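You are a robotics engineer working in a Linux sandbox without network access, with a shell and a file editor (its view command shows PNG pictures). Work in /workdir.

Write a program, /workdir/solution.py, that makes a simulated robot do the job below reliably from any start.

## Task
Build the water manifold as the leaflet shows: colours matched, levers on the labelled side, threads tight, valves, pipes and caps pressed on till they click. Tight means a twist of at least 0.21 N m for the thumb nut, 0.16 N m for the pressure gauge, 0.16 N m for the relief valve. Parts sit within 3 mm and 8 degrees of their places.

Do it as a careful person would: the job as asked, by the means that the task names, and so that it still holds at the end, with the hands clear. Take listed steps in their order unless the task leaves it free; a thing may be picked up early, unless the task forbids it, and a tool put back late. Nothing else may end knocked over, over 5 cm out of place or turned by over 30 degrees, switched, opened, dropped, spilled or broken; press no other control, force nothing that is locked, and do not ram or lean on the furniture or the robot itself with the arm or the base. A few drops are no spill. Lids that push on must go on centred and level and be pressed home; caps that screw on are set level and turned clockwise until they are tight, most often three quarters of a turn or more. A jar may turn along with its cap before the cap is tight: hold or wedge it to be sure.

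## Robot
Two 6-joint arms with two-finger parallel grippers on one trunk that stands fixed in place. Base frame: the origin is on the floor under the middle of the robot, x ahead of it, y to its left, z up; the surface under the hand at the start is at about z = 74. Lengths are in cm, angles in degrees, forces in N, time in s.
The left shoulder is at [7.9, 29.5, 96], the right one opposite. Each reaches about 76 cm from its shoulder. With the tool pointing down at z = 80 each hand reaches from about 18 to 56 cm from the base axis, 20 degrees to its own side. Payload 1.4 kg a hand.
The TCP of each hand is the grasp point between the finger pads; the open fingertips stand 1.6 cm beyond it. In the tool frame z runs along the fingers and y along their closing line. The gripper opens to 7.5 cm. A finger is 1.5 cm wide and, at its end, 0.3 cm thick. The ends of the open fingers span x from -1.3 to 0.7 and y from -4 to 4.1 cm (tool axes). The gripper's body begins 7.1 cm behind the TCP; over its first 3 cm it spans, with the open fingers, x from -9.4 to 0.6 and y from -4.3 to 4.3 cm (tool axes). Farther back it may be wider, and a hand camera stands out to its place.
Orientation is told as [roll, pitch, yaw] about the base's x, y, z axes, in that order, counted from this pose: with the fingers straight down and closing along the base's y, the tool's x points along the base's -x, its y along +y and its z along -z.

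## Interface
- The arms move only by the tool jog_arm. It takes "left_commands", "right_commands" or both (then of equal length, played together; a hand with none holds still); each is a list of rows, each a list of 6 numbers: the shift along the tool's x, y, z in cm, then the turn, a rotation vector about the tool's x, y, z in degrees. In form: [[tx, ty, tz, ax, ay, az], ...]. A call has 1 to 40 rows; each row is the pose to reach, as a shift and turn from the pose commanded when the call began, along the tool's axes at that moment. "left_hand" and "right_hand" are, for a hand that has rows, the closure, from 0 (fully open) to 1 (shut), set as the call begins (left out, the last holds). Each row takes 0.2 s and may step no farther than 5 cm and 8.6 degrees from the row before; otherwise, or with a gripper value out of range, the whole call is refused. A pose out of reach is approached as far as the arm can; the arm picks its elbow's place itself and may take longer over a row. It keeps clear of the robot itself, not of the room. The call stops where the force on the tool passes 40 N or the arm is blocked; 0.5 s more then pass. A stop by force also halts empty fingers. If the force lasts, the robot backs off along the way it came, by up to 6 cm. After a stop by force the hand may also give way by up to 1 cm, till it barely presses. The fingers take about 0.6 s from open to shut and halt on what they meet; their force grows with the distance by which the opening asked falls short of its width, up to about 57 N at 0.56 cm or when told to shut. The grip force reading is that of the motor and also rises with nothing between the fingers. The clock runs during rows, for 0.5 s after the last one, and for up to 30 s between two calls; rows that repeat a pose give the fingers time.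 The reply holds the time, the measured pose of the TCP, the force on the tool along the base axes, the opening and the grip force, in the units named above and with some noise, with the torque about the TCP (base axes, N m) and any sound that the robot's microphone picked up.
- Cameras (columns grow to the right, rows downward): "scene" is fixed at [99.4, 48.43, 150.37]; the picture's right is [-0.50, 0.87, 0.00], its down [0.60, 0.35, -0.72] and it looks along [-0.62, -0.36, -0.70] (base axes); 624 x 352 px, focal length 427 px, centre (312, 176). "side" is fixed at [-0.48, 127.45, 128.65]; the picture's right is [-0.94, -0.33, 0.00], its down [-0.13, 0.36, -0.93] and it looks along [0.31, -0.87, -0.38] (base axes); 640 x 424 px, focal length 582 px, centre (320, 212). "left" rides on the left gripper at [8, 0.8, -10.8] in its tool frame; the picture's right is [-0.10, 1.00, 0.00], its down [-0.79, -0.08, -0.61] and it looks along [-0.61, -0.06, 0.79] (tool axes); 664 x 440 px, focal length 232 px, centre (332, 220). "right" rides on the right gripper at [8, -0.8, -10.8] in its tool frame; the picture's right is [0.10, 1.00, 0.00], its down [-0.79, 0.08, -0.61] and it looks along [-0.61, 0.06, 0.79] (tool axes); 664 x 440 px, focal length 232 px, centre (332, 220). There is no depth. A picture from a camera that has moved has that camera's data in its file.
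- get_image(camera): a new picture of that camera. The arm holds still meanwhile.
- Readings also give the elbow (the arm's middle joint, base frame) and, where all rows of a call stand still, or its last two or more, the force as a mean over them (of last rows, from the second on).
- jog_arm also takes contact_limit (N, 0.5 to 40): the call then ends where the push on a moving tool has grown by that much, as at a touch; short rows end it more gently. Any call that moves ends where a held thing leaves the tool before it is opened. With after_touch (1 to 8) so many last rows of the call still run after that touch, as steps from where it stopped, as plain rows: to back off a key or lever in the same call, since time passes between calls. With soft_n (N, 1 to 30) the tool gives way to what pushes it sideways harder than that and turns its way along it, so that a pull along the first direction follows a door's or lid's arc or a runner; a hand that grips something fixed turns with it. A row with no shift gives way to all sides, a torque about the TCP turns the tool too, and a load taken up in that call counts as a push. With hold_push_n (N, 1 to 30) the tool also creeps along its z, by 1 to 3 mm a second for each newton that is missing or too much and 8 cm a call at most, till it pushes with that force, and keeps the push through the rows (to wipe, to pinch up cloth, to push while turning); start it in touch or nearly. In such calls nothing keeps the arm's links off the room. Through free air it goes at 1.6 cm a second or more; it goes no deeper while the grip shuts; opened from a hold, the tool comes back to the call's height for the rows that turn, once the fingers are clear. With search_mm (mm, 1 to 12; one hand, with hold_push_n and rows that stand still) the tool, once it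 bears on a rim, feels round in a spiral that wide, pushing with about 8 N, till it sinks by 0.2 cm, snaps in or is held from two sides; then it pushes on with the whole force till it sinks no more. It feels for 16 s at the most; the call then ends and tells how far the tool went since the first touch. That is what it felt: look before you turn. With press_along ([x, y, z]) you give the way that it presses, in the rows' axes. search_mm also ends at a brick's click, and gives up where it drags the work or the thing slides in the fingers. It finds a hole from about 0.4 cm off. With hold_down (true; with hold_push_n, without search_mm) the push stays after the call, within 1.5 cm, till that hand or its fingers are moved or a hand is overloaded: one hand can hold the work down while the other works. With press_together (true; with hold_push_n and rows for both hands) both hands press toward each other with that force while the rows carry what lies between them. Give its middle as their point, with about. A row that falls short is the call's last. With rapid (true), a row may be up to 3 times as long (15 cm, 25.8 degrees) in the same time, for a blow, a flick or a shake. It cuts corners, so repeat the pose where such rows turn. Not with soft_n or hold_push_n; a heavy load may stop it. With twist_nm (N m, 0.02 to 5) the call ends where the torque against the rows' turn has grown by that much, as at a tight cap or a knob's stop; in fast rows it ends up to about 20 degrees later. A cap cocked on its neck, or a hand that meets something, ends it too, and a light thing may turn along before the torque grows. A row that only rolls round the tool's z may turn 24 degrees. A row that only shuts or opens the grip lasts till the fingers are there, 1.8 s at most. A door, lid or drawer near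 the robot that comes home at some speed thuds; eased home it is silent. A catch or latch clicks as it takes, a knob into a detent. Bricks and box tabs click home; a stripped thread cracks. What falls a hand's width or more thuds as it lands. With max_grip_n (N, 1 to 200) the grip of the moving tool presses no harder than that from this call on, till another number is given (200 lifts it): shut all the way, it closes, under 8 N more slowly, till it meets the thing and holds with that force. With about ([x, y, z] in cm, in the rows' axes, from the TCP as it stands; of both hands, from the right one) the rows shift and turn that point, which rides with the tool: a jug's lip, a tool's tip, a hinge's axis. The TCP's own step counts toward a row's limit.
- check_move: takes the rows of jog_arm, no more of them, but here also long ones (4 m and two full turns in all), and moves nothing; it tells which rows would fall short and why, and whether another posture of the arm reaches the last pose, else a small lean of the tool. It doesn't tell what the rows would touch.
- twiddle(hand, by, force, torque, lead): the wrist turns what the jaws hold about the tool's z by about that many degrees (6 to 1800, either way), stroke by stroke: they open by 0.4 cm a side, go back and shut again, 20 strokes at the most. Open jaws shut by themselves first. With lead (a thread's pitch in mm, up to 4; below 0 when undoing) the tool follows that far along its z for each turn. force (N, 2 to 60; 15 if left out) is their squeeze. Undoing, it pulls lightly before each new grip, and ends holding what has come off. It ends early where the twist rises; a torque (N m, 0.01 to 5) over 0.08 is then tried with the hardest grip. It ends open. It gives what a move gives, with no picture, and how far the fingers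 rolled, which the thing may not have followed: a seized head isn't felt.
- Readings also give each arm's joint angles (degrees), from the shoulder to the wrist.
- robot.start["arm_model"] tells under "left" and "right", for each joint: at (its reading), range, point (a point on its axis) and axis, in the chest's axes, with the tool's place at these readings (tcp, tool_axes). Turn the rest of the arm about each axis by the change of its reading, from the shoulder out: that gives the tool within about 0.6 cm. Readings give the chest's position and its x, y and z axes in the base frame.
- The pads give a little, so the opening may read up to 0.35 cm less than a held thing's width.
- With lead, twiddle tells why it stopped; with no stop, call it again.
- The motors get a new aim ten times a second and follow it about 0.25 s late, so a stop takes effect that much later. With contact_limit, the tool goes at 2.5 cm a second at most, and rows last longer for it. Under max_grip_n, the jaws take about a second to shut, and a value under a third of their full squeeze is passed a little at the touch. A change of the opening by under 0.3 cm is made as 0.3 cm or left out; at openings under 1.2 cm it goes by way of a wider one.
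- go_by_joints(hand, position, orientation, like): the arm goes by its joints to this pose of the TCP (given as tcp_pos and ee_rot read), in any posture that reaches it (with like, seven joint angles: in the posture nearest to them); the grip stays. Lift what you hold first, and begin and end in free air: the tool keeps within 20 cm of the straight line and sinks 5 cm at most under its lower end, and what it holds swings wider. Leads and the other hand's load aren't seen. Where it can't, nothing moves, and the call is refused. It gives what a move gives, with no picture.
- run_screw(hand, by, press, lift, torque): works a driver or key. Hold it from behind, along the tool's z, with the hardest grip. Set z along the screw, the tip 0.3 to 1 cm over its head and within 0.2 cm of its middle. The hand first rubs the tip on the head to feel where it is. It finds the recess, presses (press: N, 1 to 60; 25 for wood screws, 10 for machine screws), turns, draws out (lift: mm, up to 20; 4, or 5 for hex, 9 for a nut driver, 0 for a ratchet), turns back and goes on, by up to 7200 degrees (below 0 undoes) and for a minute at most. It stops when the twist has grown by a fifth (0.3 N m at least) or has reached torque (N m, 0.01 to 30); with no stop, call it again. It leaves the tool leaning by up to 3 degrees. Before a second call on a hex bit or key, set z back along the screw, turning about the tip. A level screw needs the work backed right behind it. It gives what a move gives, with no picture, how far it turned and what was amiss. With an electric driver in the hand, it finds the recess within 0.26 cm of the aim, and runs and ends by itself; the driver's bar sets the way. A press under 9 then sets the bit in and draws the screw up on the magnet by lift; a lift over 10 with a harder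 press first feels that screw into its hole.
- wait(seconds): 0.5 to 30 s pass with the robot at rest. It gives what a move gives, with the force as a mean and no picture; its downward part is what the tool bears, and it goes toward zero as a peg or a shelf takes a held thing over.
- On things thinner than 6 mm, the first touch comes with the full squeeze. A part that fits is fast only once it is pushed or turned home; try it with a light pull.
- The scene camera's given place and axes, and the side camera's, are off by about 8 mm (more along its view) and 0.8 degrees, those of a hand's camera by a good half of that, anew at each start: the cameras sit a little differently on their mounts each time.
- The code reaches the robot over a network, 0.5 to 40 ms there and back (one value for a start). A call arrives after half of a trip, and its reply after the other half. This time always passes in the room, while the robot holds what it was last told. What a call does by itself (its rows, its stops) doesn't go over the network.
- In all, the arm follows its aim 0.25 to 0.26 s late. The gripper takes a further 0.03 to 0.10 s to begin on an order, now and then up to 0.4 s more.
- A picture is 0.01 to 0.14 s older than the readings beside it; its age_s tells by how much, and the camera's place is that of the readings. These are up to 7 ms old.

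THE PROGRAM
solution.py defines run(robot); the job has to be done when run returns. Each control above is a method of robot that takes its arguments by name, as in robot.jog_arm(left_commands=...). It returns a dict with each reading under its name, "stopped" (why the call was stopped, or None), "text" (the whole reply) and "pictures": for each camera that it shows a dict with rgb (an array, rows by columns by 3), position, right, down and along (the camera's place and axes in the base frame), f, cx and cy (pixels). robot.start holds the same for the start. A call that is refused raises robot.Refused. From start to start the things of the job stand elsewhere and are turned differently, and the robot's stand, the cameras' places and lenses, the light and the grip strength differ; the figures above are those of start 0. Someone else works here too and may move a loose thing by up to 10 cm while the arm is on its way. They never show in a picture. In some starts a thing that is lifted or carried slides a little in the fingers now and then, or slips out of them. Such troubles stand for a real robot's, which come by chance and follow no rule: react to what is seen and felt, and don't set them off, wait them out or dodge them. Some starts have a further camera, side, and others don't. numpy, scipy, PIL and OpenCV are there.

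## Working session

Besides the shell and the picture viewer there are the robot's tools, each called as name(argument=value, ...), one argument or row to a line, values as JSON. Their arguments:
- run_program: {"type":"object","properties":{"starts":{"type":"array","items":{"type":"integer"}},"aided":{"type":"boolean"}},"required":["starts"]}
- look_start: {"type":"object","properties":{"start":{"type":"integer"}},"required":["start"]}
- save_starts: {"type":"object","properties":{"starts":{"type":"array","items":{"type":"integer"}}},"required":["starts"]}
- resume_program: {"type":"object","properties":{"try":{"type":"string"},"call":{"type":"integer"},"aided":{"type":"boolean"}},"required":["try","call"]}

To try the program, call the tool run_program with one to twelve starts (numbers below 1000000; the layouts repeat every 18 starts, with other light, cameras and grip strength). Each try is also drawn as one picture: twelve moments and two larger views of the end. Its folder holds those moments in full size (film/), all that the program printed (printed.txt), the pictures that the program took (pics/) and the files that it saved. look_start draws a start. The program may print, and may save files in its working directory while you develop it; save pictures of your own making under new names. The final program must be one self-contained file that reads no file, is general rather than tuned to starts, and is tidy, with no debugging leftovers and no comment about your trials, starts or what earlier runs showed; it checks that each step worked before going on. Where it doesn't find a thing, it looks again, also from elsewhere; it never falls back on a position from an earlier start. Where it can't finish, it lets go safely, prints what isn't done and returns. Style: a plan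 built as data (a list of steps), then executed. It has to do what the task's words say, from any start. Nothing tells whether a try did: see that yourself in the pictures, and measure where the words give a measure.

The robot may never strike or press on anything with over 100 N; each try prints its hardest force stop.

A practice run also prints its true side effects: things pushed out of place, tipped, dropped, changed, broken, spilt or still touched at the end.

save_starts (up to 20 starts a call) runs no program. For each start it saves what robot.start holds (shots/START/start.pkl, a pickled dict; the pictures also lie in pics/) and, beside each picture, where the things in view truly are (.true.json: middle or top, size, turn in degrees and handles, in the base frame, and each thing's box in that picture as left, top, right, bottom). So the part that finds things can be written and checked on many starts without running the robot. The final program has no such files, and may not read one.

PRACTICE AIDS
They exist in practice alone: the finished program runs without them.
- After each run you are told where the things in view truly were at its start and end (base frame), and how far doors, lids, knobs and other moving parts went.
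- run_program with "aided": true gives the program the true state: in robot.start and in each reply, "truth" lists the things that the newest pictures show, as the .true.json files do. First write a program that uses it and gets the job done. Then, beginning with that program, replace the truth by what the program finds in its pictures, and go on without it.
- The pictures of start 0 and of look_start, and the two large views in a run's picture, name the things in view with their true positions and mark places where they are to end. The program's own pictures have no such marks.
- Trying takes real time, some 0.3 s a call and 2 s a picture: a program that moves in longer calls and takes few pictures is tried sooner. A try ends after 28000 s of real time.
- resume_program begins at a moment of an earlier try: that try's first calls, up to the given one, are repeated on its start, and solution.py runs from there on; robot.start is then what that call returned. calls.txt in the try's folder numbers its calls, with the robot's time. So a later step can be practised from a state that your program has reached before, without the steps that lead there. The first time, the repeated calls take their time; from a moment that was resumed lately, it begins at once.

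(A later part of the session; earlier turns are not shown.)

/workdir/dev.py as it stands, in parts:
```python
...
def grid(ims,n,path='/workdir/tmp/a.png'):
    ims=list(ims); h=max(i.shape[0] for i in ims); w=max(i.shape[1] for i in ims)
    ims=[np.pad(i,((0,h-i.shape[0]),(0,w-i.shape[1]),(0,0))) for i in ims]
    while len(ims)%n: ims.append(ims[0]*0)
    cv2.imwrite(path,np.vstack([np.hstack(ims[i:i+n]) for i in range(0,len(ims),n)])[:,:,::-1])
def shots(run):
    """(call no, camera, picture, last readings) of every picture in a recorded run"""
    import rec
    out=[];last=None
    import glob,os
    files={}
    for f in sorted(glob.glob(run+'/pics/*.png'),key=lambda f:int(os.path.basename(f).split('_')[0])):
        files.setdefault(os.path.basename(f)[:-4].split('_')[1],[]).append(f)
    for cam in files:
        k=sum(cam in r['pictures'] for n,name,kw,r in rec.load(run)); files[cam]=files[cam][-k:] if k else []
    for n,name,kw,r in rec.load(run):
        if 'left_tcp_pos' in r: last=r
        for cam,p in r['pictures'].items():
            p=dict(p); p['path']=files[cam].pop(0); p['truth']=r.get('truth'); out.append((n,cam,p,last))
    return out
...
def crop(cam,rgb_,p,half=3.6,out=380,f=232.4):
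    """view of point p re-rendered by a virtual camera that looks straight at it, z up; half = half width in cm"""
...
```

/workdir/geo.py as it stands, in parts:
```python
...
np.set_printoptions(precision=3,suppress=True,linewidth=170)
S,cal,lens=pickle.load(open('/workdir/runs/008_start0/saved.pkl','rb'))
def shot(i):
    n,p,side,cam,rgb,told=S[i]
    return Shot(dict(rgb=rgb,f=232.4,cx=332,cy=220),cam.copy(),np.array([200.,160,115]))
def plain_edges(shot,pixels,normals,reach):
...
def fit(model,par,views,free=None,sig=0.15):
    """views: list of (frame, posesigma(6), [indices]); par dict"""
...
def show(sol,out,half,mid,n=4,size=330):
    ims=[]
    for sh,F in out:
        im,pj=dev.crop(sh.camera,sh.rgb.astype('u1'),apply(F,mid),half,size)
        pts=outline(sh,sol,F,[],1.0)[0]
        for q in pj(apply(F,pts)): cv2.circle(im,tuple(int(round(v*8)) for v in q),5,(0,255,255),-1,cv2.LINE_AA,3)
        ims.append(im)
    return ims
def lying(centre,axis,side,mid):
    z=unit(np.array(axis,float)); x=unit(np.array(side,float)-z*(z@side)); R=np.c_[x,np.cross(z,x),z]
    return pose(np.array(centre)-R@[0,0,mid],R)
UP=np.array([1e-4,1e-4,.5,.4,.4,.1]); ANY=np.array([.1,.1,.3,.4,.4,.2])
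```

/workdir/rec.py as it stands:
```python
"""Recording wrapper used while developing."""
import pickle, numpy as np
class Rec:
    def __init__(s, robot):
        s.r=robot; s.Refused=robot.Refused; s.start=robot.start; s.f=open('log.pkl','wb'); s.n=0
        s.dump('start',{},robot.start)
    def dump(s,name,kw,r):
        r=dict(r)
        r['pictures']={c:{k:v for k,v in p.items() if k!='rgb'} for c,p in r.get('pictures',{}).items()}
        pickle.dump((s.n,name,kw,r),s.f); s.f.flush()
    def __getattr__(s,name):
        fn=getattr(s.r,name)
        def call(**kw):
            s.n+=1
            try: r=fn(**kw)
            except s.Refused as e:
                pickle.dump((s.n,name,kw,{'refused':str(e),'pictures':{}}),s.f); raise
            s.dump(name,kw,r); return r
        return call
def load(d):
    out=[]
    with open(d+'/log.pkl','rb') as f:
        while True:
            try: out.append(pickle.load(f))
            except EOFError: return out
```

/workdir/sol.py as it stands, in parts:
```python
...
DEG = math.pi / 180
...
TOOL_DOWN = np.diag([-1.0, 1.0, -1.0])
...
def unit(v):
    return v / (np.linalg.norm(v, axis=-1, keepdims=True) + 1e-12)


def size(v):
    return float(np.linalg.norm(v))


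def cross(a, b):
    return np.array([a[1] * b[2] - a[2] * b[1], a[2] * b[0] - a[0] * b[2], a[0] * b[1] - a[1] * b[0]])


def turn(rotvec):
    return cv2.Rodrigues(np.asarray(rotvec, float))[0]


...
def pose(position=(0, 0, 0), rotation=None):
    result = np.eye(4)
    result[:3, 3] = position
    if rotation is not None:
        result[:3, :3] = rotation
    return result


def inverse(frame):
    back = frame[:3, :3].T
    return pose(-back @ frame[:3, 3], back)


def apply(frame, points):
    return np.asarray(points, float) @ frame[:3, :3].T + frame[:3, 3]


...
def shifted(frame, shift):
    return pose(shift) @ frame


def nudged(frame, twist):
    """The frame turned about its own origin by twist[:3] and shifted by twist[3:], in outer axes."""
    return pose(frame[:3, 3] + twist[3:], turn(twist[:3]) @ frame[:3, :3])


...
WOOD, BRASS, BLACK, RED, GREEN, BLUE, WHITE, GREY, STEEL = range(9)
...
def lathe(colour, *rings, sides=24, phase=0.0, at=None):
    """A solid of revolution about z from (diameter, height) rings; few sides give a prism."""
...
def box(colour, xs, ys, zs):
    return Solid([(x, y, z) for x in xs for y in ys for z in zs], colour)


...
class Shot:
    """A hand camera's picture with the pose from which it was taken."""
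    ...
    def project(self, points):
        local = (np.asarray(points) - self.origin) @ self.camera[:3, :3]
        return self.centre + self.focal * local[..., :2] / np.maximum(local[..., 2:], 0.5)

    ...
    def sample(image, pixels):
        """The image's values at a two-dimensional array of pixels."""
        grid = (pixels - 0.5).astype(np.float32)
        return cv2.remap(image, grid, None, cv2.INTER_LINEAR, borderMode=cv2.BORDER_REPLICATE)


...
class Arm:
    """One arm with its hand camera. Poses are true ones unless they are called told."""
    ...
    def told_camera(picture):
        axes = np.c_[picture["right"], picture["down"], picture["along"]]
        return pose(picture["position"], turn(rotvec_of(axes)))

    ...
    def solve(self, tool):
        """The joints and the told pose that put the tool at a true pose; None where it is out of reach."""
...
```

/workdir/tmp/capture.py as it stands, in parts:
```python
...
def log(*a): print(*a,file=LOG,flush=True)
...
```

View /workdir/tmp/a.png

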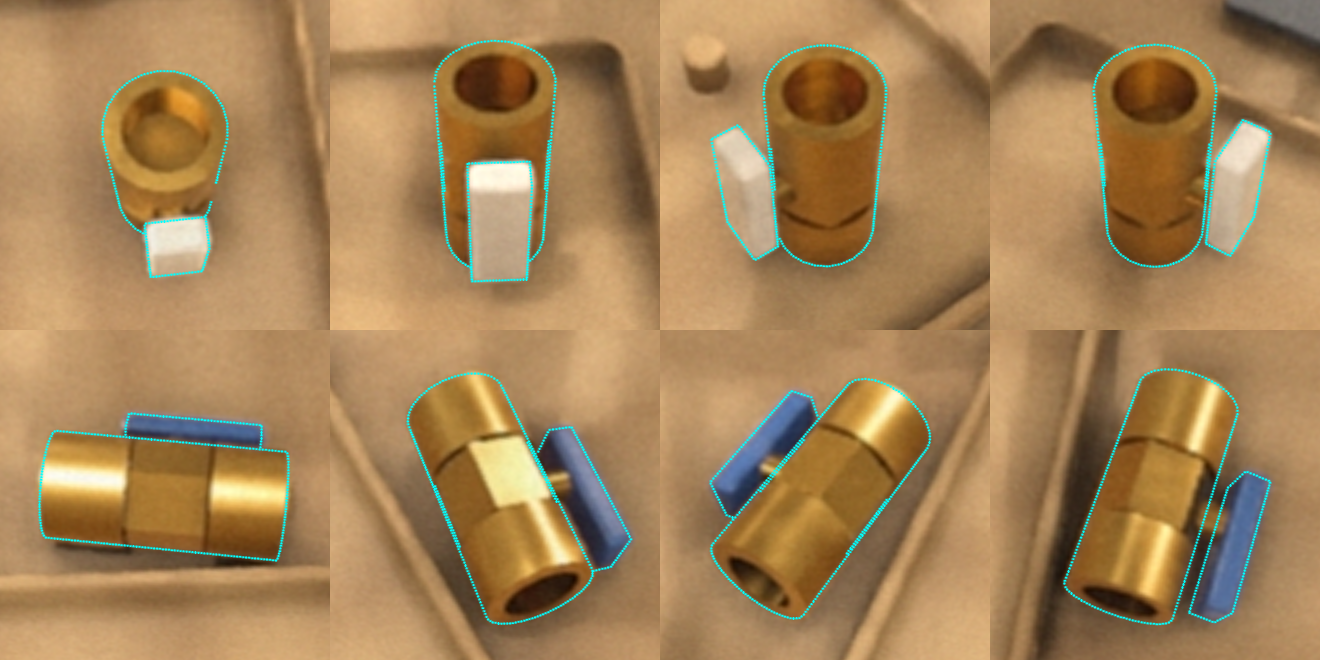

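```bash
cd /workdir && cat > tmp/g2.py <<'E'
from geo import *
ims=[]
def spacer(d,h,hole): return [lathe(BLACK,(d,0),(d,h)),lathe(GREY,(hole,h),(hole,h+.002))]
p,sol,out=fit(spacer,dict(d=2.2,h=2.2,hole=.88),[(pose([34.3,53,73.8]),UP*2,range(0,5))]); ims+=show(sol,out[:2],2.2,[0,0,1.1],size=260)
def nut(d,h,h0,hole): return [lathe(BRASS,(d,h0),(d,h),sides=12),lathe(GREY,(hole,h),(hole,h+.002))]
p,sol,out=fit(nut,dict(d=2.8,h=1.6,h0=0.5,hole=.8),[(pose([31.5,46.4,74.2],turn(Z*6*DEG)),UP*2,range(5,10))],free=['d','h0','hole']); ims+=show(sol,out[:3],2.2,[0,0,1.1],size=260)
def cap(d,h,c,dt): return [lathe(BLACK,(d,0),(d,h-c),(dt,h))]
p,sol,out=fit(cap,dict(d=2.7,h=2.2,c=.35,dt=2.0),[(pose([41,-20.1,74.4]),UP*2,range(40,46))]); ims+=show(sol,out[:2],2.2,[0,0,1.1],size=260)
def pipe(d,z0,z1,hexd,dt,L): return [lathe(RED,(d,0),(d,z0)),lathe(BRASS,(hexd,z0),(hexd,z1),sides=6),lathe(BRASS,(dt,z1),(dt,L-.1),(dt-.2,L))]
a=np.radians(-139+90)
F=lying([45.1,-47.8,74.9],[-.656,.755,.03],[.755,.656,0],3.45)
p,sol,out=fit(pipe,dict(d=1.5,z0=4.9,z1=5.5,hexd=2.3,dt=1.9,L=6.9),[(pose([48.5,-25.7,74.4]),UP*2,range(34,40)),(F,ANY,range(46,51))]); ims+=show(sol,out[:2]+out[6:8],4,[0,0,3.4],size=260)
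def stud(d,h,h0): return [lathe(STEEL,(d,h0),(d,h))]
p,sol,out=fit(stud,dict(d=.8,h=5.5,h0=3.2),[(pose([45.5,19,74]),UP*2,range(25,31)),(pose([45.5,-11,74]),UP*2,range(71,76))],free=['d','h0']); ims+=show(sol,out[1:3]+out[7:9],3,[0,0,3.4],size=260)
dev.grid(ims,5)
E
time ./py tmp/g2.py
```

```text
{'d': (2.145, 0.01), 'h': (2.206, 0.019), 'hole': (0.84, 0.009)}
 pose [34.224 53.07  73.66 ] x [0.938 0.348 0.   ] z [ 0. -0.  1.]
{'d': (2.738, 0.02), 'h0': (0.576, 0.019), 'hole': (0.805, 0.01)}
 pose [31.402 46.463 74.095] x [1.   0.03 0.  ] z [-0. -0.  1.]
{'d': (2.641, 0.011), 'h': (2.174, 0.107), 'c': (0.376, 0.107), 'dt': (2.0, 0.15)}
 pose [ 40.914 -20.143  74.005] x [0.964 0.267 0.   ] z [-0.  0.  1.]
{'d': (1.547, 0.006), 'z0': (5.011, 0.015), 'z1': (5.55, 0.026), 'hexd': (2.254, 0.012), 'dt': (1.8, 0.008), 'L': (6.9, 0.019)}
 pose [ 48.431 -25.758  73.963] x [0.999 0.033 0.   ] z [-0.  0.  1.]
 pose [ 47.329 -50.502  74.325] x [ 0.716  0.646 -0.264] z [-0.66   0.75   0.045]
{'d': (0.673, 0.007), 'h0': (3.375, 0.03)}
 pose [45.516 19.173 73.558] x [0.985 0.171 0.   ] z [-0.  0.  1.]
 pose [ 45.463 -11.155  73.545] x [1.    0.029 0.   ] z [-0.  0.  1.]
real	0m6.805s
user	0m6.429s
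sys	0m0.363s
```

View /workdir/tmp/a.png

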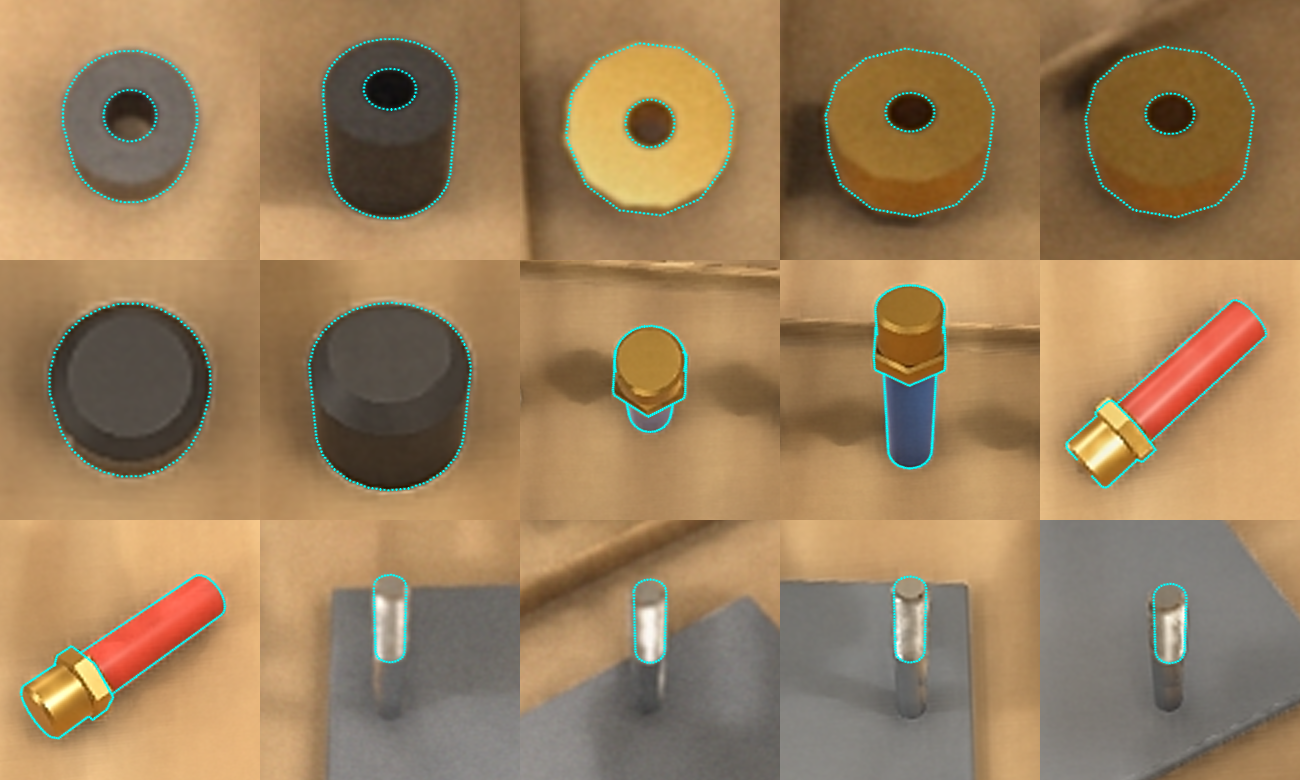

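```bash
cd /workdir && sed -i 's/cam.copy(),np.array/shifted(cam,[0,0,.38]),np.array/' geo.py && cat > tmp/v2.py <<'E'
from geo import *
ims=[S[i][4][:330] for i in (31,32,67,68)]
dev.grid(ims,2)
for i in (51,52,53,54,55): 
    pass
E
./py tmp/v2.py; cat > tmp/g3.py <<'E'
from geo import *
def tri(obs):
    A=np.zeros((3,3));b=np.zeros(3)
    for i,half,u,v in obs:
        n,p,side,cam,rgb,told=S[i]; o=cam[:3,3]; d=np.array(p)-o; dist=size(d); z=d/dist; x=unit(np.cross(z,Z)); y=np.cross(z,x); F=165/half*dist
        d=unit(z+x*(u-165)/F+y*(v-165)/F); M=np.eye(3)-np.outer(d,d); A+=M; b+=M@(o+.38*Z)
    return np.linalg.solve(A,b)
print('dial',tri([(51,5,165,31),(52,5,268,85),(53,5,56,89),(54,5,297,163)]))
print('peg',tri([(56,5,59,186),(57,5,56,203),(58,5,102,115),(59,5,122,276)]))
print('relief foot',tri([(56,5,108,167),(57,5,106,184),(58,5,138,134),(59,5,134,225)]))
print('hole+',tri([(21,5,66,174),(22,5,134,125)]),'hole-',tri([(62,5,191,147),(63,5,191,173)]))
print('stub+',tri([(21,5,180,104),(22,5,216,132)]),'stub-',tri([(62,5,60,128),(63,5,61,116)]))
print('inlet',tri([(21,5,214,240),(22,5,122,250)]))
E
./py tmp/g3.py
```

```text
dial [ 29.663 -22.714  78.858]
peg [ 31.84  -33.655  75.264]
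relief foot [ 32.463 -35.149  75.5  ]
hole+ [27.751 18.26  74.363] hole- [ 31.917 -11.828  74.398]
stub+ [28.314 14.337 77.832] stub- [31.332 -7.992 77.931]
inlet [24.68  13.838 75.104]
```

View /workdir/tmp/a.png

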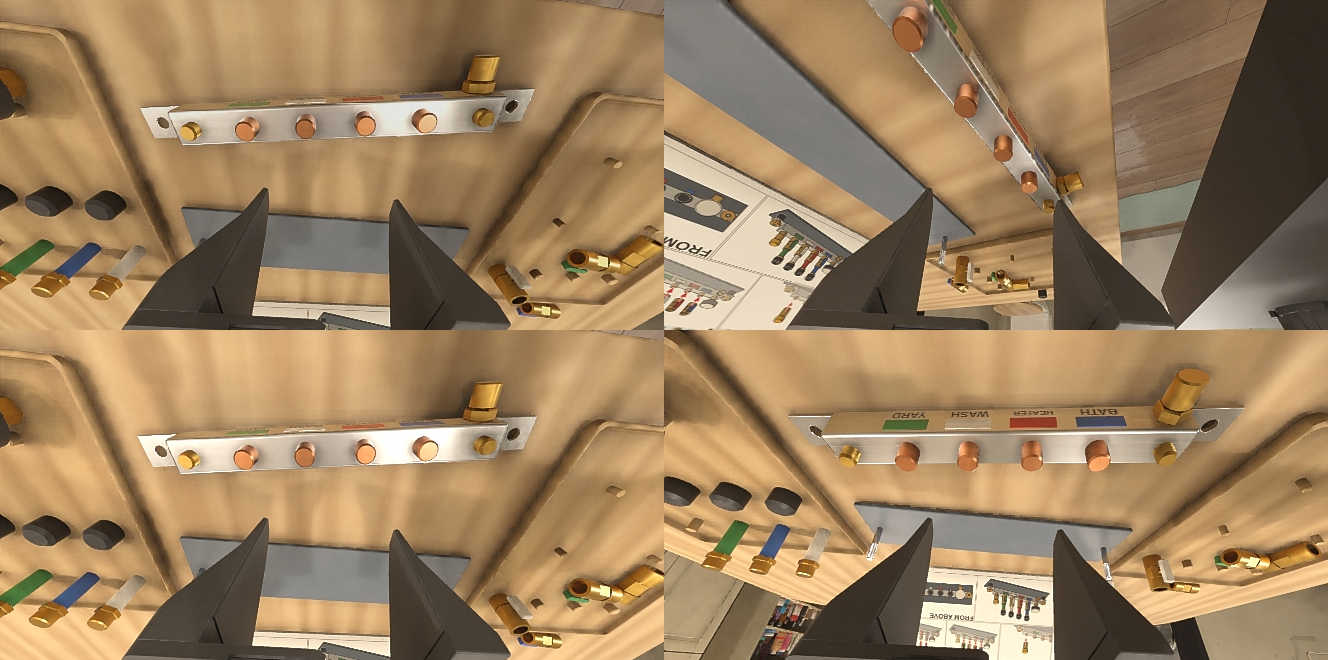

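```bash
cd /workdir && cat > tmp/g4.py <<'E'
from geo import *
ims=[]
def bar(w,L,H,tw,th,hole,hy,pitch,pd,ph,sy,sd,sh,iy,iz,ih,i1,idd,i2):
    s=[box(STEEL,(-w/2,w/2),(-L,L),(0,H)),box(GREY,(-tw/2,tw/2),(-16.6,16.6),(0,th))]
    s+=[lathe(BLACK,(hole,th),(hole,th+.002),at=pose([0,k*hy,0])) for k in(-1,1)]
    s+=[lathe(RED,(pd,H),(pd,ph-.08),(pd-.16,ph),at=pose([0,k*pitch,0])) for k in(-1.5,-.5,.5,1.5)]
    s+=[lathe(BRASS,(sd,H),(sd,sh-.08),(sd-.16,sh),at=pose([0,k*sy,0])) for k in(-1,1)]
    at=pose([0,iy,iz],turn(-Y*np.pi/2))
    s+=[lathe(BRASS,(ih,w/2),(ih,i1),sides=6,at=at,phase=np.pi/2),lathe(BRASS,(idd,i1),(idd,i2-.1),(idd-.2,i2),at=at)]
    return s
par=dict(w=2.6,L=13,H=2.6,tw=2.5,th=.35,hole=.9,hy=15.2,pitch=4.5,pd=1.5,ph=4.3,sy=11.25,sd=1.2,sh=3.9,iy=11.3,iz=1.25,ih=2.2,i1=2.1,idd=1.8,i2=3.9)
p,sol,out=fit(bar,par,[(pose([29.83,3.2,74],turn(Z*7.9*DEG)),UP*[1,1,.02,.4,.4,1],[21,22,23,24,62,63,64,65,66,31,32,68,69,70])])
ims+=show(sol,out[:3],5,[-1,13,1.5],size=260)+show(sol,out[4:7],5,[0,-13,1.5],size=260)+show(sol,out[10:12],5,[0,0,1.5],size=260)
def gauge(d,z0,z1,dial,hexd,h1): return [lathe(BLACK,(d,z0),(d,z1),sides=32),lathe(WHITE,(dial,z1),(dial,z1+.01),sides=32),lathe(BRASS,(hexd,0),(hexd,h1),sides=6)]
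p,sol,out=fit(gauge,dict(d=4.4,z0=2.7,z1=4.45,dial=4.1,hexd=2.1,h1=1.5),[(pose([29.66,-22.71,74.4]),UP*[1,1,1,1,1,.3],range(51,56))]); ims+=show(sol,out[:3],4,[0,0,2.5],size=260)
def relief(hexd,h1,d,z1,hd,L,c): return [lathe(BRASS,(hexd,0),(hexd,h1),sides=6),lathe(BRASS,(d,h1),(d,z1)),lathe(GREEN,(hd,z1),(hd,L-c),(hd-2*c,L))]
F=lying([32.5,-35.15,75.4],[1,0,.05],[0,1,0],0)
p,sol,out=fit(relief,dict(hexd=2.0,h1=1.5,d=2.0,z1=3.9,hd=2.5,L=5.5,c=.25),[(F,ANY,range(56,62))],sig=.3); ims+=show(sol,out[:4],4,[0,0,2.7],size=260)
dev.grid(ims,5)
E
time ./py tmp/g4.py
```

```text
{'w': (2.508, 0.003), 'L': (12.867, 0.008), 'H': (2.789, 0.008), 'tw': (2.486, 0.004), 'th': (0.424, 0.008), 'hole': (0.949, 0.007), 'hy': (15.241, 0.006), 'pitch': (4.512, 0.002), 'pd': (1.462, 0.003), 'ph': (4.305, 0.008), 'sy': (11.299, 0.006), 'sd': (1.079, 0.007), 'sh': (4.013, 0.011), 'iy': (11.319, 0.006), 'iz': (1.289, 0.011), 'ih': (2.144, 0.016), 'i1': (2.102, 0.019), 'idd': (1.717, 0.011), 'i2': (3.774, 0.006)}
 pose [29.823  3.23  73.964] x [ 0.991  0.137 -0.   ] z [ 0. -0.  1.]
{'d': (4.075, 0.014), 'z0': (1.966, 0.057), 'z1': (4.529, 0.05), 'dial': (4.061, 0.013), 'hexd': (1.904, 0.097), 'h1': (1.5, 0.15)}
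 pose [ 29.648 -22.745  74.383] x [ 0.945  0.328 -0.   ] z [0. 0. 1.]
{'hexd': (2.079, 0.011), 'h1': (1.49, 0.026), 'd': (2.193, 0.011), 'z1': (3.798, 0.015), 'hd': (2.748, 0.013), 'L': (5.58, 0.021), 'c': (0.295, 0.02)}
 pose [ 32.507 -35.138  75.384] x [-0.001  1.     0.006] z [ 0.994 -0.     0.112]
real	0m15.223s
user	0m14.848s
sys	0m0.372s
```

View /workdir/tmp/a.png

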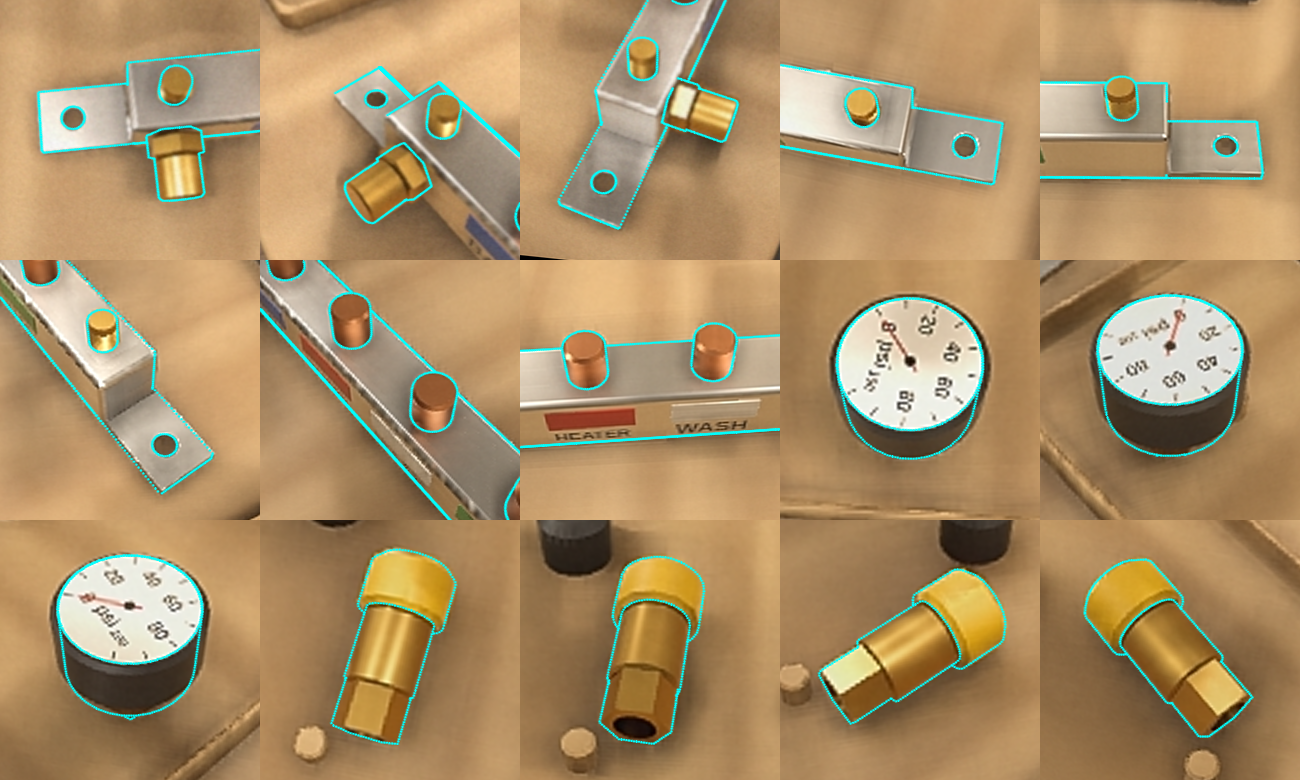

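```bash
cd /workdir && cat > tmp/g5.py <<'E'
from geo import *
def gauge(d,z0,z1,c,dial,hexd,h1): return [lathe(BLACK,(d-.3,z0),(d,z0+.15),(d,z1-c),(dial+.1,z1),sides=32),lathe(WHITE,(dial,z1),(dial,z1+.01),sides=32),lathe(BRASS,(hexd,0),(hexd,h1),sides=6)]
p,sol,out=fit(gauge,dict(d=4.65,z0=2.4,z1=4.5,c=.3,dial=4.06,hexd=2.08,h1=1.5),[(pose([29.66,-22.71,74.4]),UP*[1,1,1,1,1,.3],range(51,56))],free=['d','z0','z1','c','dial'])
ims=show(sol,out[:4],4,[0,0,2.5],size=330)
top=np.hstack(ims)
bot=np.vstack([np.hstack([S[i][4][:,:660] for i in r]) for r in((76,77),(78,79))])
cv2.imwrite('tmp/a.png',np.vstack([top,bot])[:,:,::-1])
E
time ./py tmp/g5.py
```

```text
{'d': (4.53, 0.013), 'z0': (2.385, 0.034), 'z1': (4.395, 0.033), 'c': (0.803, 0.065), 'dial': (4.076, 0.01)}
 pose [ 29.68  -22.745  74.402] x [ 0.997  0.078 -0.   ] z [0. 0. 1.]
real	0m1.797s
user	0m1.676s
sys	0m0.124s
```

View /workdir/tmp/a.png

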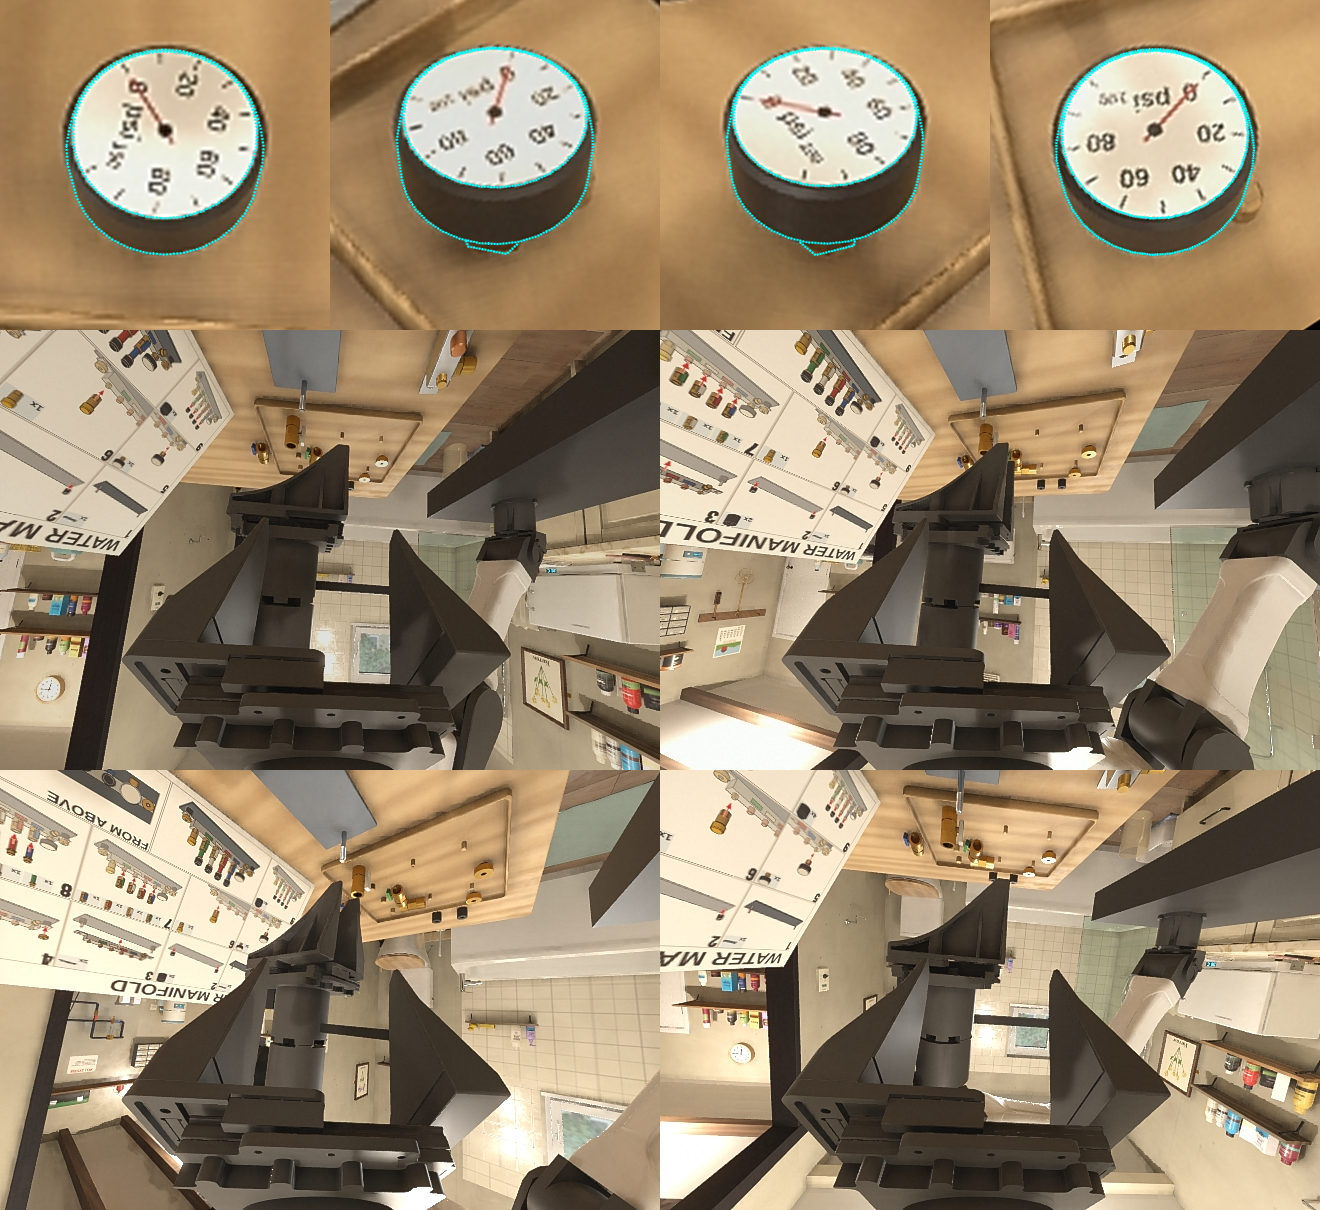

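```bash
cd /workdir
cat > tmp/v3.py <<'E'
from geo import *
import rec
ims=[]
for i in (76,79,78):
    n,T,side,cam,rgb,told=S[i]
    im,pj=dev.crop(shifted(cam,[0,0,0]),rgb,apply(T,[-3,-1.5,-4]),7.5,440)
    im=(255*(im/255.)**.6).astype('u1')
    for x in range(-10,3,2):
        for z in range(-10,3,2):
            q=pj(apply(T,[x,-1.5,z]))[0]; cv2.circle(im,(int(q[0]+.5),int(q[1]+.5)),2 if (x,z)!=(0,0) else 4,(0,255,255),-1)
    ims.append(im)
sh=dev.shots('runs/004_start0')
ser=[(n,c,p,l) for n,c,p,l in sh if c=='left'][-5:]
print([l['left_width'] for n,c,p,l in ser])
bot=[cv2.resize(dev.rgb(p)[170:280,222:442],None,fx=3,fy=3,interpolation=cv2.INTER_CUBIC) for n,c,p,l in ser]
bot=[(255*(im/255.)**.7).astype('u1') for im in bot]
cv2.imwrite('tmp/a.png',np.vstack([np.hstack(ims),np.hstack(bot[1:3]),np.hstack(bot[3:5])])[:,:,::-1])
E
./py tmp/v3.py
```

```text
[5.6, 3.8, 1.9, 0.0, 7.5]
```

View /workdir/tmp/a.png

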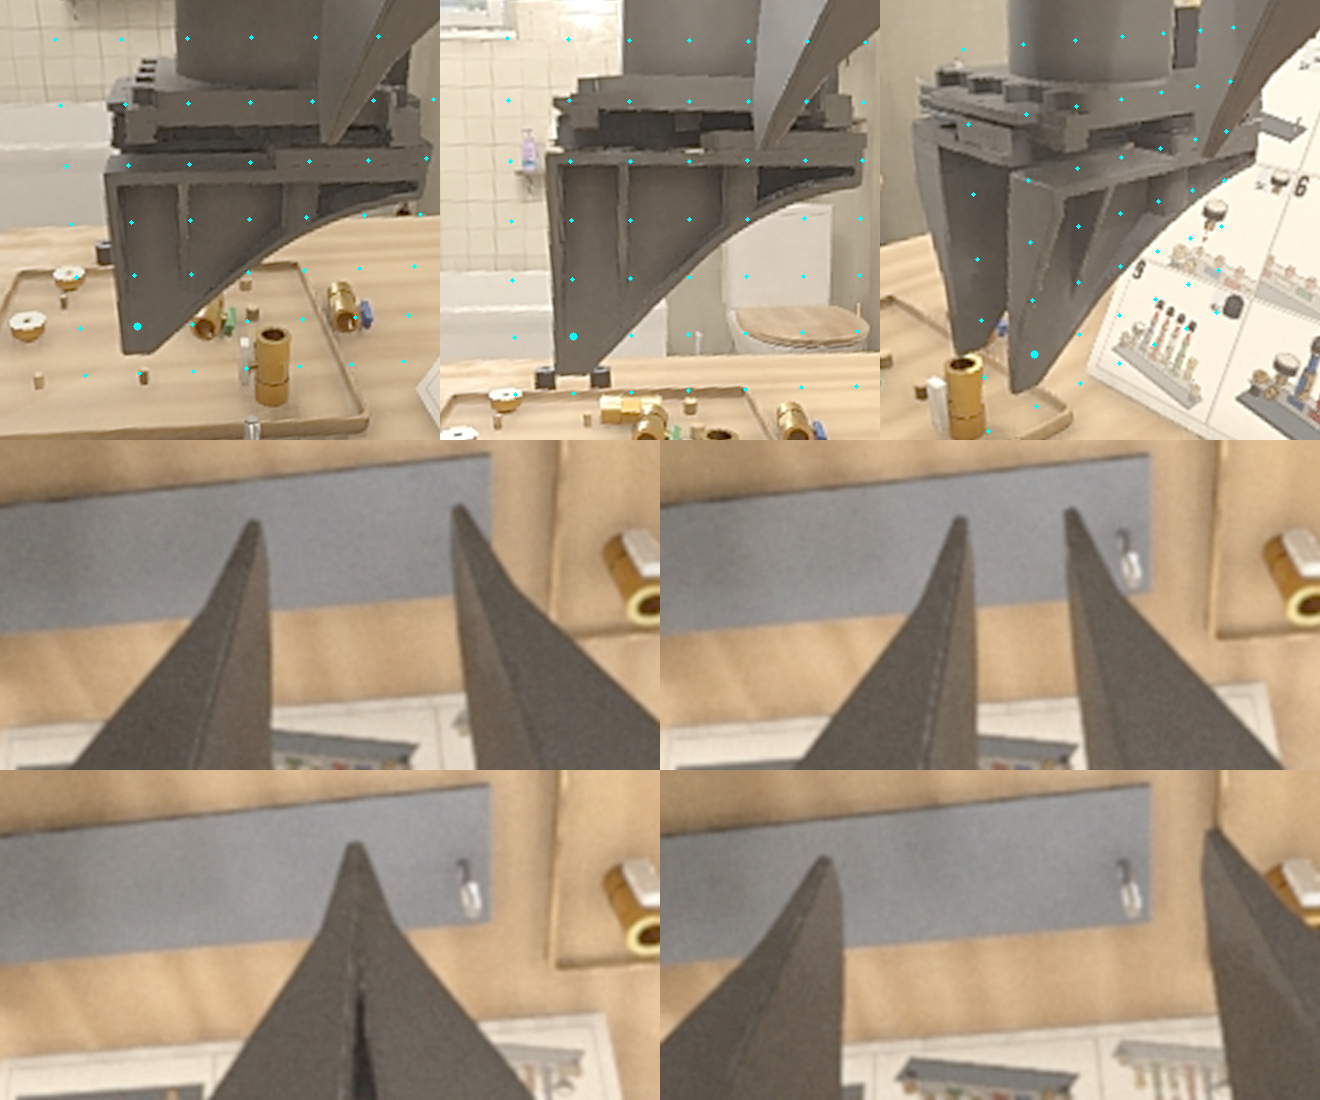

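```bash
cd /workdir && sed -n 1,200p em2.py | head -70; python3 - <<'E'
import pickle
d=pickle.load(open('/workdir/runs/004_start0/ba.pkl','rb'))
print(type(d), len(d)); 
x=d[0] if not isinstance(d,dict) else next(iter(d.items()))
print(str(x)[:600])
s=pickle.load(open('/workdir/shots/0/start.pkl','rb'))
m=s['arm_model']['left']
for k,v in m.items(): print(k,v)
E
```

```text
from em import *
def sk(a): return np.array([[0,-a[2],a[1]],[a[2],0,-a[0]],[-a[1],a[0],0]])
def grav(d):
    # torque of point masses (kg) about each joint
    pt=d['pt']; ms=[(1,(pt[1]+pt[2])/2,1.4),(2,(pt[2]+pt[3])/2,1.0),(3,pt[4],.45),(4,pt[5],.4),(5,(pt[5]+d['tcp'])/2,.7)]
    return np.array([sum(d['ax'][j]@np.cross((p-pt[j])/100,[0,0,-9.81*m]) for k,p,m in ms if k>=j) for j in range(6)])
def cols(d,terms):
    C={}
    def tw(a,p): return np.r_[a,np.cross(a,d['tcp']-p)*np.pi/180]   # deg, cm per deg
    J=[tw(d['ax'][j],d['pt'][j]) for j in range(6)]
    for k in range(3):
        C[f'mr{k}']=tw(d['Rt'][:,k],d['tn']); C[f'mt{k}']=np.r_[0,0,0,d['Rt'][:,k]]
    for j in range(6):
        if j<5: C[f'o{j}']=J[j]
        if 'b' in terms: C[f'b{j}']=J[j]*np.sign(d['dq'][j])
        if 'g' in terms and 0<j<5: C[f'g{j}']=J[j]*grav(d)[j]
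        if 's' in terms: C[f's{j}']=J[j]*np.radians(d['q'][j]-[0,0,90,60,90,0][j])
        if 'h' in terms: C[f'hs{j}']=J[j]*np.sin(np.radians(d['q'][j]));C[f'hc{j}']=J[j]*np.cos(np.radians(d['q'][j]))
    if 'B' in terms:
        for k in range(3):
            if k<2: C[f'Br{k}']=tw(np.eye(3)[k],d['pt'][0])
            C[f'Bt{k}']=np.r_[0,0,0,np.eye(3)[k]]
    return C
def fit(D,terms,show=False,prior=3):
    W=np.array([1/.1]*3+[1/.04]*3)
    A=np.array([np.array(list(cols(d,terms).values())).T*W[:,None] for d in D]);y=np.array([np.r_[np.degrees(d['w']),d['dp']]*W for d in D])
    names=list(cols(D[0],terms)); A2=A.reshape(-1,len(names));y2=y.ravel();w=np.ones(len(y2))
    for it in range(5):
        x=np.linalg.solve(A2.T@(A2*w[:,None])+np.eye(len(names))/prior**2,A2.T@(w*y2)); r=y2-A2@x; w=1/(1+(r/3)**2)
    r=r.reshape(-1,6)/W
    print('  ',terms.ljust(6),'rms',r.std(0), ' '.join(f'{n}={v:.2f}' for n,v in zip(names,x)) if show else '')
    return r
if __name__=='__main__':
  for s in range(3):
    for hand in('left','right'):
        D=data(f'runs/004_start{s}',hand); print(s,hand)
        if len(D)>60:
            for t in('','B','b','bB','bg','bs','bsB','bgsB','bhB'): fit(D,t)
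        fit(D,'bg',True)
<class 'tuple'> 3
[45.5  4.  76.7]
at [14.58, 11.27, 0.01, 97.34, 71.29, 90.21, 14.55]
range [[-148.0, 173.0], [-88.0, 118.0], [0.0, 0.0], [2.0, 175.0], [-88.0, 88.0], [2.0, 178.0], [-118.0, 118.0]]
point [[6.0, 30.0, -4.09], [7.93, 29.49, 0.0], [7.93, 29.49, 0.0], [12.93, 28.2, 25.89], [37.25, 21.87, 23.76], [41.09, 20.87, 16.37], [37.27, 21.88, 12.83]]
axis [[0.0, 0.0, -1.0], [0.2517, 0.9678, 0.0], [0.0, 0.0, 0.0], [0.2517, 0.9678, 0.0], [0.2517, 0.9678, 0.0], [0.9678, -0.2517, 0.0018], [-0.0026, -0.003, 1.0]]
slides [False, False, False, False, False, False, False]
tcp [32.91, 21.92, -0.28]
tool_axes [[-1.0, 0.0004, -0.0026], [0.0004, 1.0, 0.003], [0.0026, 0.003, -1.0]]
```

```bash
cd /workdir && cat > tmp/f1.py <<'E'
from geo import *
import rec,glob
def nominal(side):
    s=1 if side=='left' else -1
    st=pickle.load(open('shots/0/start.pkl','rb')); p=st['pictures'][side]
    R=Rotation.from_euler('xyz',st[side+'_ee_rot'],degrees=True).as_matrix()@TOOL_DOWN
    return inverse(pose(st[side+'_tcp_pos'],R))@Arm.told_camera(p)
groups=[]
for k in range(3):
    sh=dev.shots(f'runs/004_start{k}')
    for side in('left','right'):
        ser=[(p,l[side+'_width']) for n,c,p,l in sh if c==side][-5:]
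        groups.append((side,[(dict(p,rgb=dev.rgb(p)),w) for p,w in ser]))
for k in range(18):
    st=pickle.load(open(f'shots/{k}/start.pkl','rb'))
    for side in('left','right'): groups.append((side,[(st['pictures'][side],st[side+'_width'])]))
print([round(g[1][0][0]['f'],1) for g in groups]); print([[w for p,w in g[1]] for g in groups[:8]])
N={s:nominal(s) for s in('left','right')}
# silhouette polyline of the +y finger, from inner back edge over the tip down the outer front edge
P0=np.array([[-4,0,-2.4],[-2,0,-.6],[-.5,0,1.2],[.55,0,1.2],[.55,.2,1.2],[.6,.9,-1.0],[.7,2.3,-3.8]])
def edges(sh,P,w):
    out=[]
    for sg in(1,-1):
        Q=(P+[0,w/2,0])*[1,sg,1]; q=sh.project(Q)
        for k in range(len(P)-1):
            if k<3 and (w<3.5): continue
            if k==3 and w<1: continue
            L=size(q[k+1]-q[k]); n=max(int(L/2),1); t=(np.arange(n)+.5)/n
            pix=q[k]+t[:,None]*(q[k+1]-q[k]); nr=unit((q[k+1]-q[k])@[[0,-1],[1,0]])*sg
            out.append((sg,k,pix,np.tile(nr,(n,1))))
    return out
shots=[[(Shot(p,N[s].copy(),np.array([200.,160,115])),w) for p,w in g] for s,g in groups]
x=np.r_[P0.ravel(),np.zeros(6*len(groups))]; x0=x.copy(); n=P0.size
sP=np.full(P0.shape,.3); sP[:2,0]=1e-3; sP[:4,1]=.02; sP[-1,2]=1e-3; sP[0,1]=.1; sP[1,1]=.1
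sg_=np.r_[sP.ravel(),np.tile([.4*DEG]*3+[.35]*3,len(groups))]
# start: tips
for gi,(s,g) in enumerate(groups):
    best=None
    sh,w=shots[gi][-1]; E=edges(sh,P0,w); pix=np.vstack([e[2] for e in E]); nr=np.vstack([e[3] for e in E])
    lum=np.log(cv2.GaussianBlur(sh.rgb[...,0],(0,0),1)+10)
    d=np.array([(a,b) for a in range(-22,23) for b in range(-22,23)])
    sc=np.clip(sh.sample(lum,(pix+2*nr)[None]+d[:,None])-sh.sample(lum,(pix-2*nr)[None]+d[:,None]),-.2,.6).mean(1)
    b=d[sc.argmax()]; x[n+6*gi+3:n+6*gi+6]=-N[s][:3,:2]@b*14/232
for reach in(6,4,3,2,1.5):
    P=x[:n].reshape(-1,3); M=[]
    for gi,(s,g) in enumerate(groups):
        for sh,w in shots[gi]:
            sh.camera=nudged(N[s],x[n+6*gi:][:6]); E=edges(sh,P,w)
            pix=np.vstack([e[2] for e in E]); nr=np.vstack([e[3] for e in E]); sg=np.concatenate([[e[0]]*len(e[2]) for e in E]); k=np.concatenate([[e[1]]*len(e[2]) for e in E])
            o=plain_edges(sh,pix,nr,reach); ok=np.isfinite(o); M.append((gi,s,sh,w,(pix+o[:,None]*nr)[ok],sg[ok],k[ok]))
    def one(P,t,m):
        gi,s,sh,w,pix,sg,k=m; sh.camera=nudged(N[s],t); f=np.c_[np.ones(len(sg)),sg,np.ones(len(sg))]
        a=sh.project((P[k]+[0,w/2,0])*f); b=sh.project((P[k+1]+[0,w/2,0])*f); return (unit((b-a)@[[0,-1],[1,0]])*(pix-a)).sum(1)*sg
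    for it in range(3):
        H=np.diag(sg_**-2); g_=H@(x0-x); rs=[]
        for m in M:
            ix=np.r_[:n,n+6*m[0]:n+6*m[0]+6]; v=x[ix]; f=lambda v:one(v[:n].reshape(-1,3),v[n:],m); r=f(v)
            J=np.array([(f(v+1e-5*e)-r)/1e-5 for e in np.eye(n+6)]).T; s=max(reach/5,.35); W=1/(1+(r/s)**2)/s**2*.2
            H[np.ix_(ix,ix)]+=J.T@(J*W[:,None]); g_[ix]-=J.T@(W*r); rs.append(r)
        x=x+np.linalg.solve(H,g_)
    print(reach,np.median(abs(np.concatenate(rs))))
sd=np.sqrt(np.diag(np.linalg.inv(H)))
print(np.c_[x[:n].reshape(-1,3),sd[:n].reshape(-1,3)])
T=x[n:].reshape(-1,6)*np.r_[[1/DEG]*3,1,1,1]; print(T[:8]); print('std',T.std(0),'mean l',T[::2].mean(0),'mean r',T[1::2].mean(0))
S_,cal,lens=pickle.load(open('runs/008_start0/saved.pkl','rb')); print('calib',[c[14:]*np.r_[[1/DEG]*3,1,1,1] for c in cal])
ims=[]
for m in M[1:10:2]+M[30:31]:
    gi,s,sh,w,pix,sg,k=m; sh.camera=nudged(N[s],x[n+6*gi:][:6]); im=cv2.resize(sh.rgb[170:280,222:442].astype('u1'),None,fx=3,fy=3,interpolation=cv2.INTER_CUBIC)
    for e in edges(sh,x[:n].reshape(-1,3),w):
        for q in (e[2]-[222,170])*3-.5: cv2.circle(im,tuple(int(round(v*8)) for v in q),6,(0,255,255),-1,cv2.LINE_AA,3)
    ims.append(im)
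dev.grid(ims[:4],2)
E
time ./py tmp/f1.py
```

```text
[232.4, 232.4, 232.4, 232.4, 232.4, 232.4, 232.4, 232.4, 232.4, 232.4, 232.4, 232.4, 232.4, 232.4, 232.4, 232.4, 232.4, 232.4, 232.4, 232.4, 232.4, 232.4, 232.4, 232.4, 232.4, 232.4, 232.4, 232.4, 232.4, 232.4, 232.4, 232.4, 232.4, 232.4, 232.4, 232.4, 232.4, 232.4, 232.4, 232.4, 232.4, 232.4]
[[5.6, 3.8, 1.9, 0.0, 7.5], [5.6, 3.8, 1.9, 0.0, 7.5], [5.6, 3.81, 1.9, 0.0, 7.5], [5.6, 3.81, 1.9, 0.0, 7.5], [5.6, 3.8, 1.9, 0.0, 7.46], [5.6, 3.8, 1.9, 0.0, 7.49], [7.5], [7.5]]
6 0.24394476456472608
4 0.14799860357890096
3 0.11801358198346723
2 0.09798246760545948
1.5 0.087562121534694
[[-4.     0.155 -2.238  0.001  0.007  0.078]
 [-2.     0.017 -0.023  0.001  0.006  0.07 ]
 [-0.614  0.001  1.53   0.046  0.008  0.06 ]
 [ 0.07  -0.     1.579  0.05   0.013  0.068]
 [ 0.526  0.37   0.998  0.042  0.009  0.061]
 [ 0.536  0.747 -1.147  0.04   0.008  0.054]
 [ 0.539  1.852 -3.8    0.041  0.025  0.001]]
[[ 0.544 -0.37  -0.329 -0.047 -0.517  0.423]
 [-0.054  0.014 -0.183 -0.268 -0.058  0.386]
 [ 0.288  0.008 -0.239 -0.542  0.048  0.129]
 [-0.36  -0.136  0.293 -0.249  0.113 -0.064]
 [ 0.087  0.006 -0.326 -0.188 -0.72   0.175]
 [ 0.242 -0.074  0.144  0.929 -0.211 -0.656]
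 [ 0.576 -0.25  -0.261 -0.06  -0.498  0.399]
 [ 0.032  0.005 -0.009 -0.263 -0.01   0.379]]
std [0.268 0.186 0.188 0.369 0.303 0.347] mean l [ 0.041 -0.043 -0.063 -0.031 -0.067  0.058] mean r [ 0.017  0.013  0.074 -0.036 -0.196 -0.117]
calib [array([ 0.616, -0.522,  2.848,  0.103,  0.185,  0.494]), array([ 0.115,  0.207, -1.268, -0.245, -0.146,  0.518])]
real	0m5.715s
user	0m4.975s
sys	0m0.781s
```

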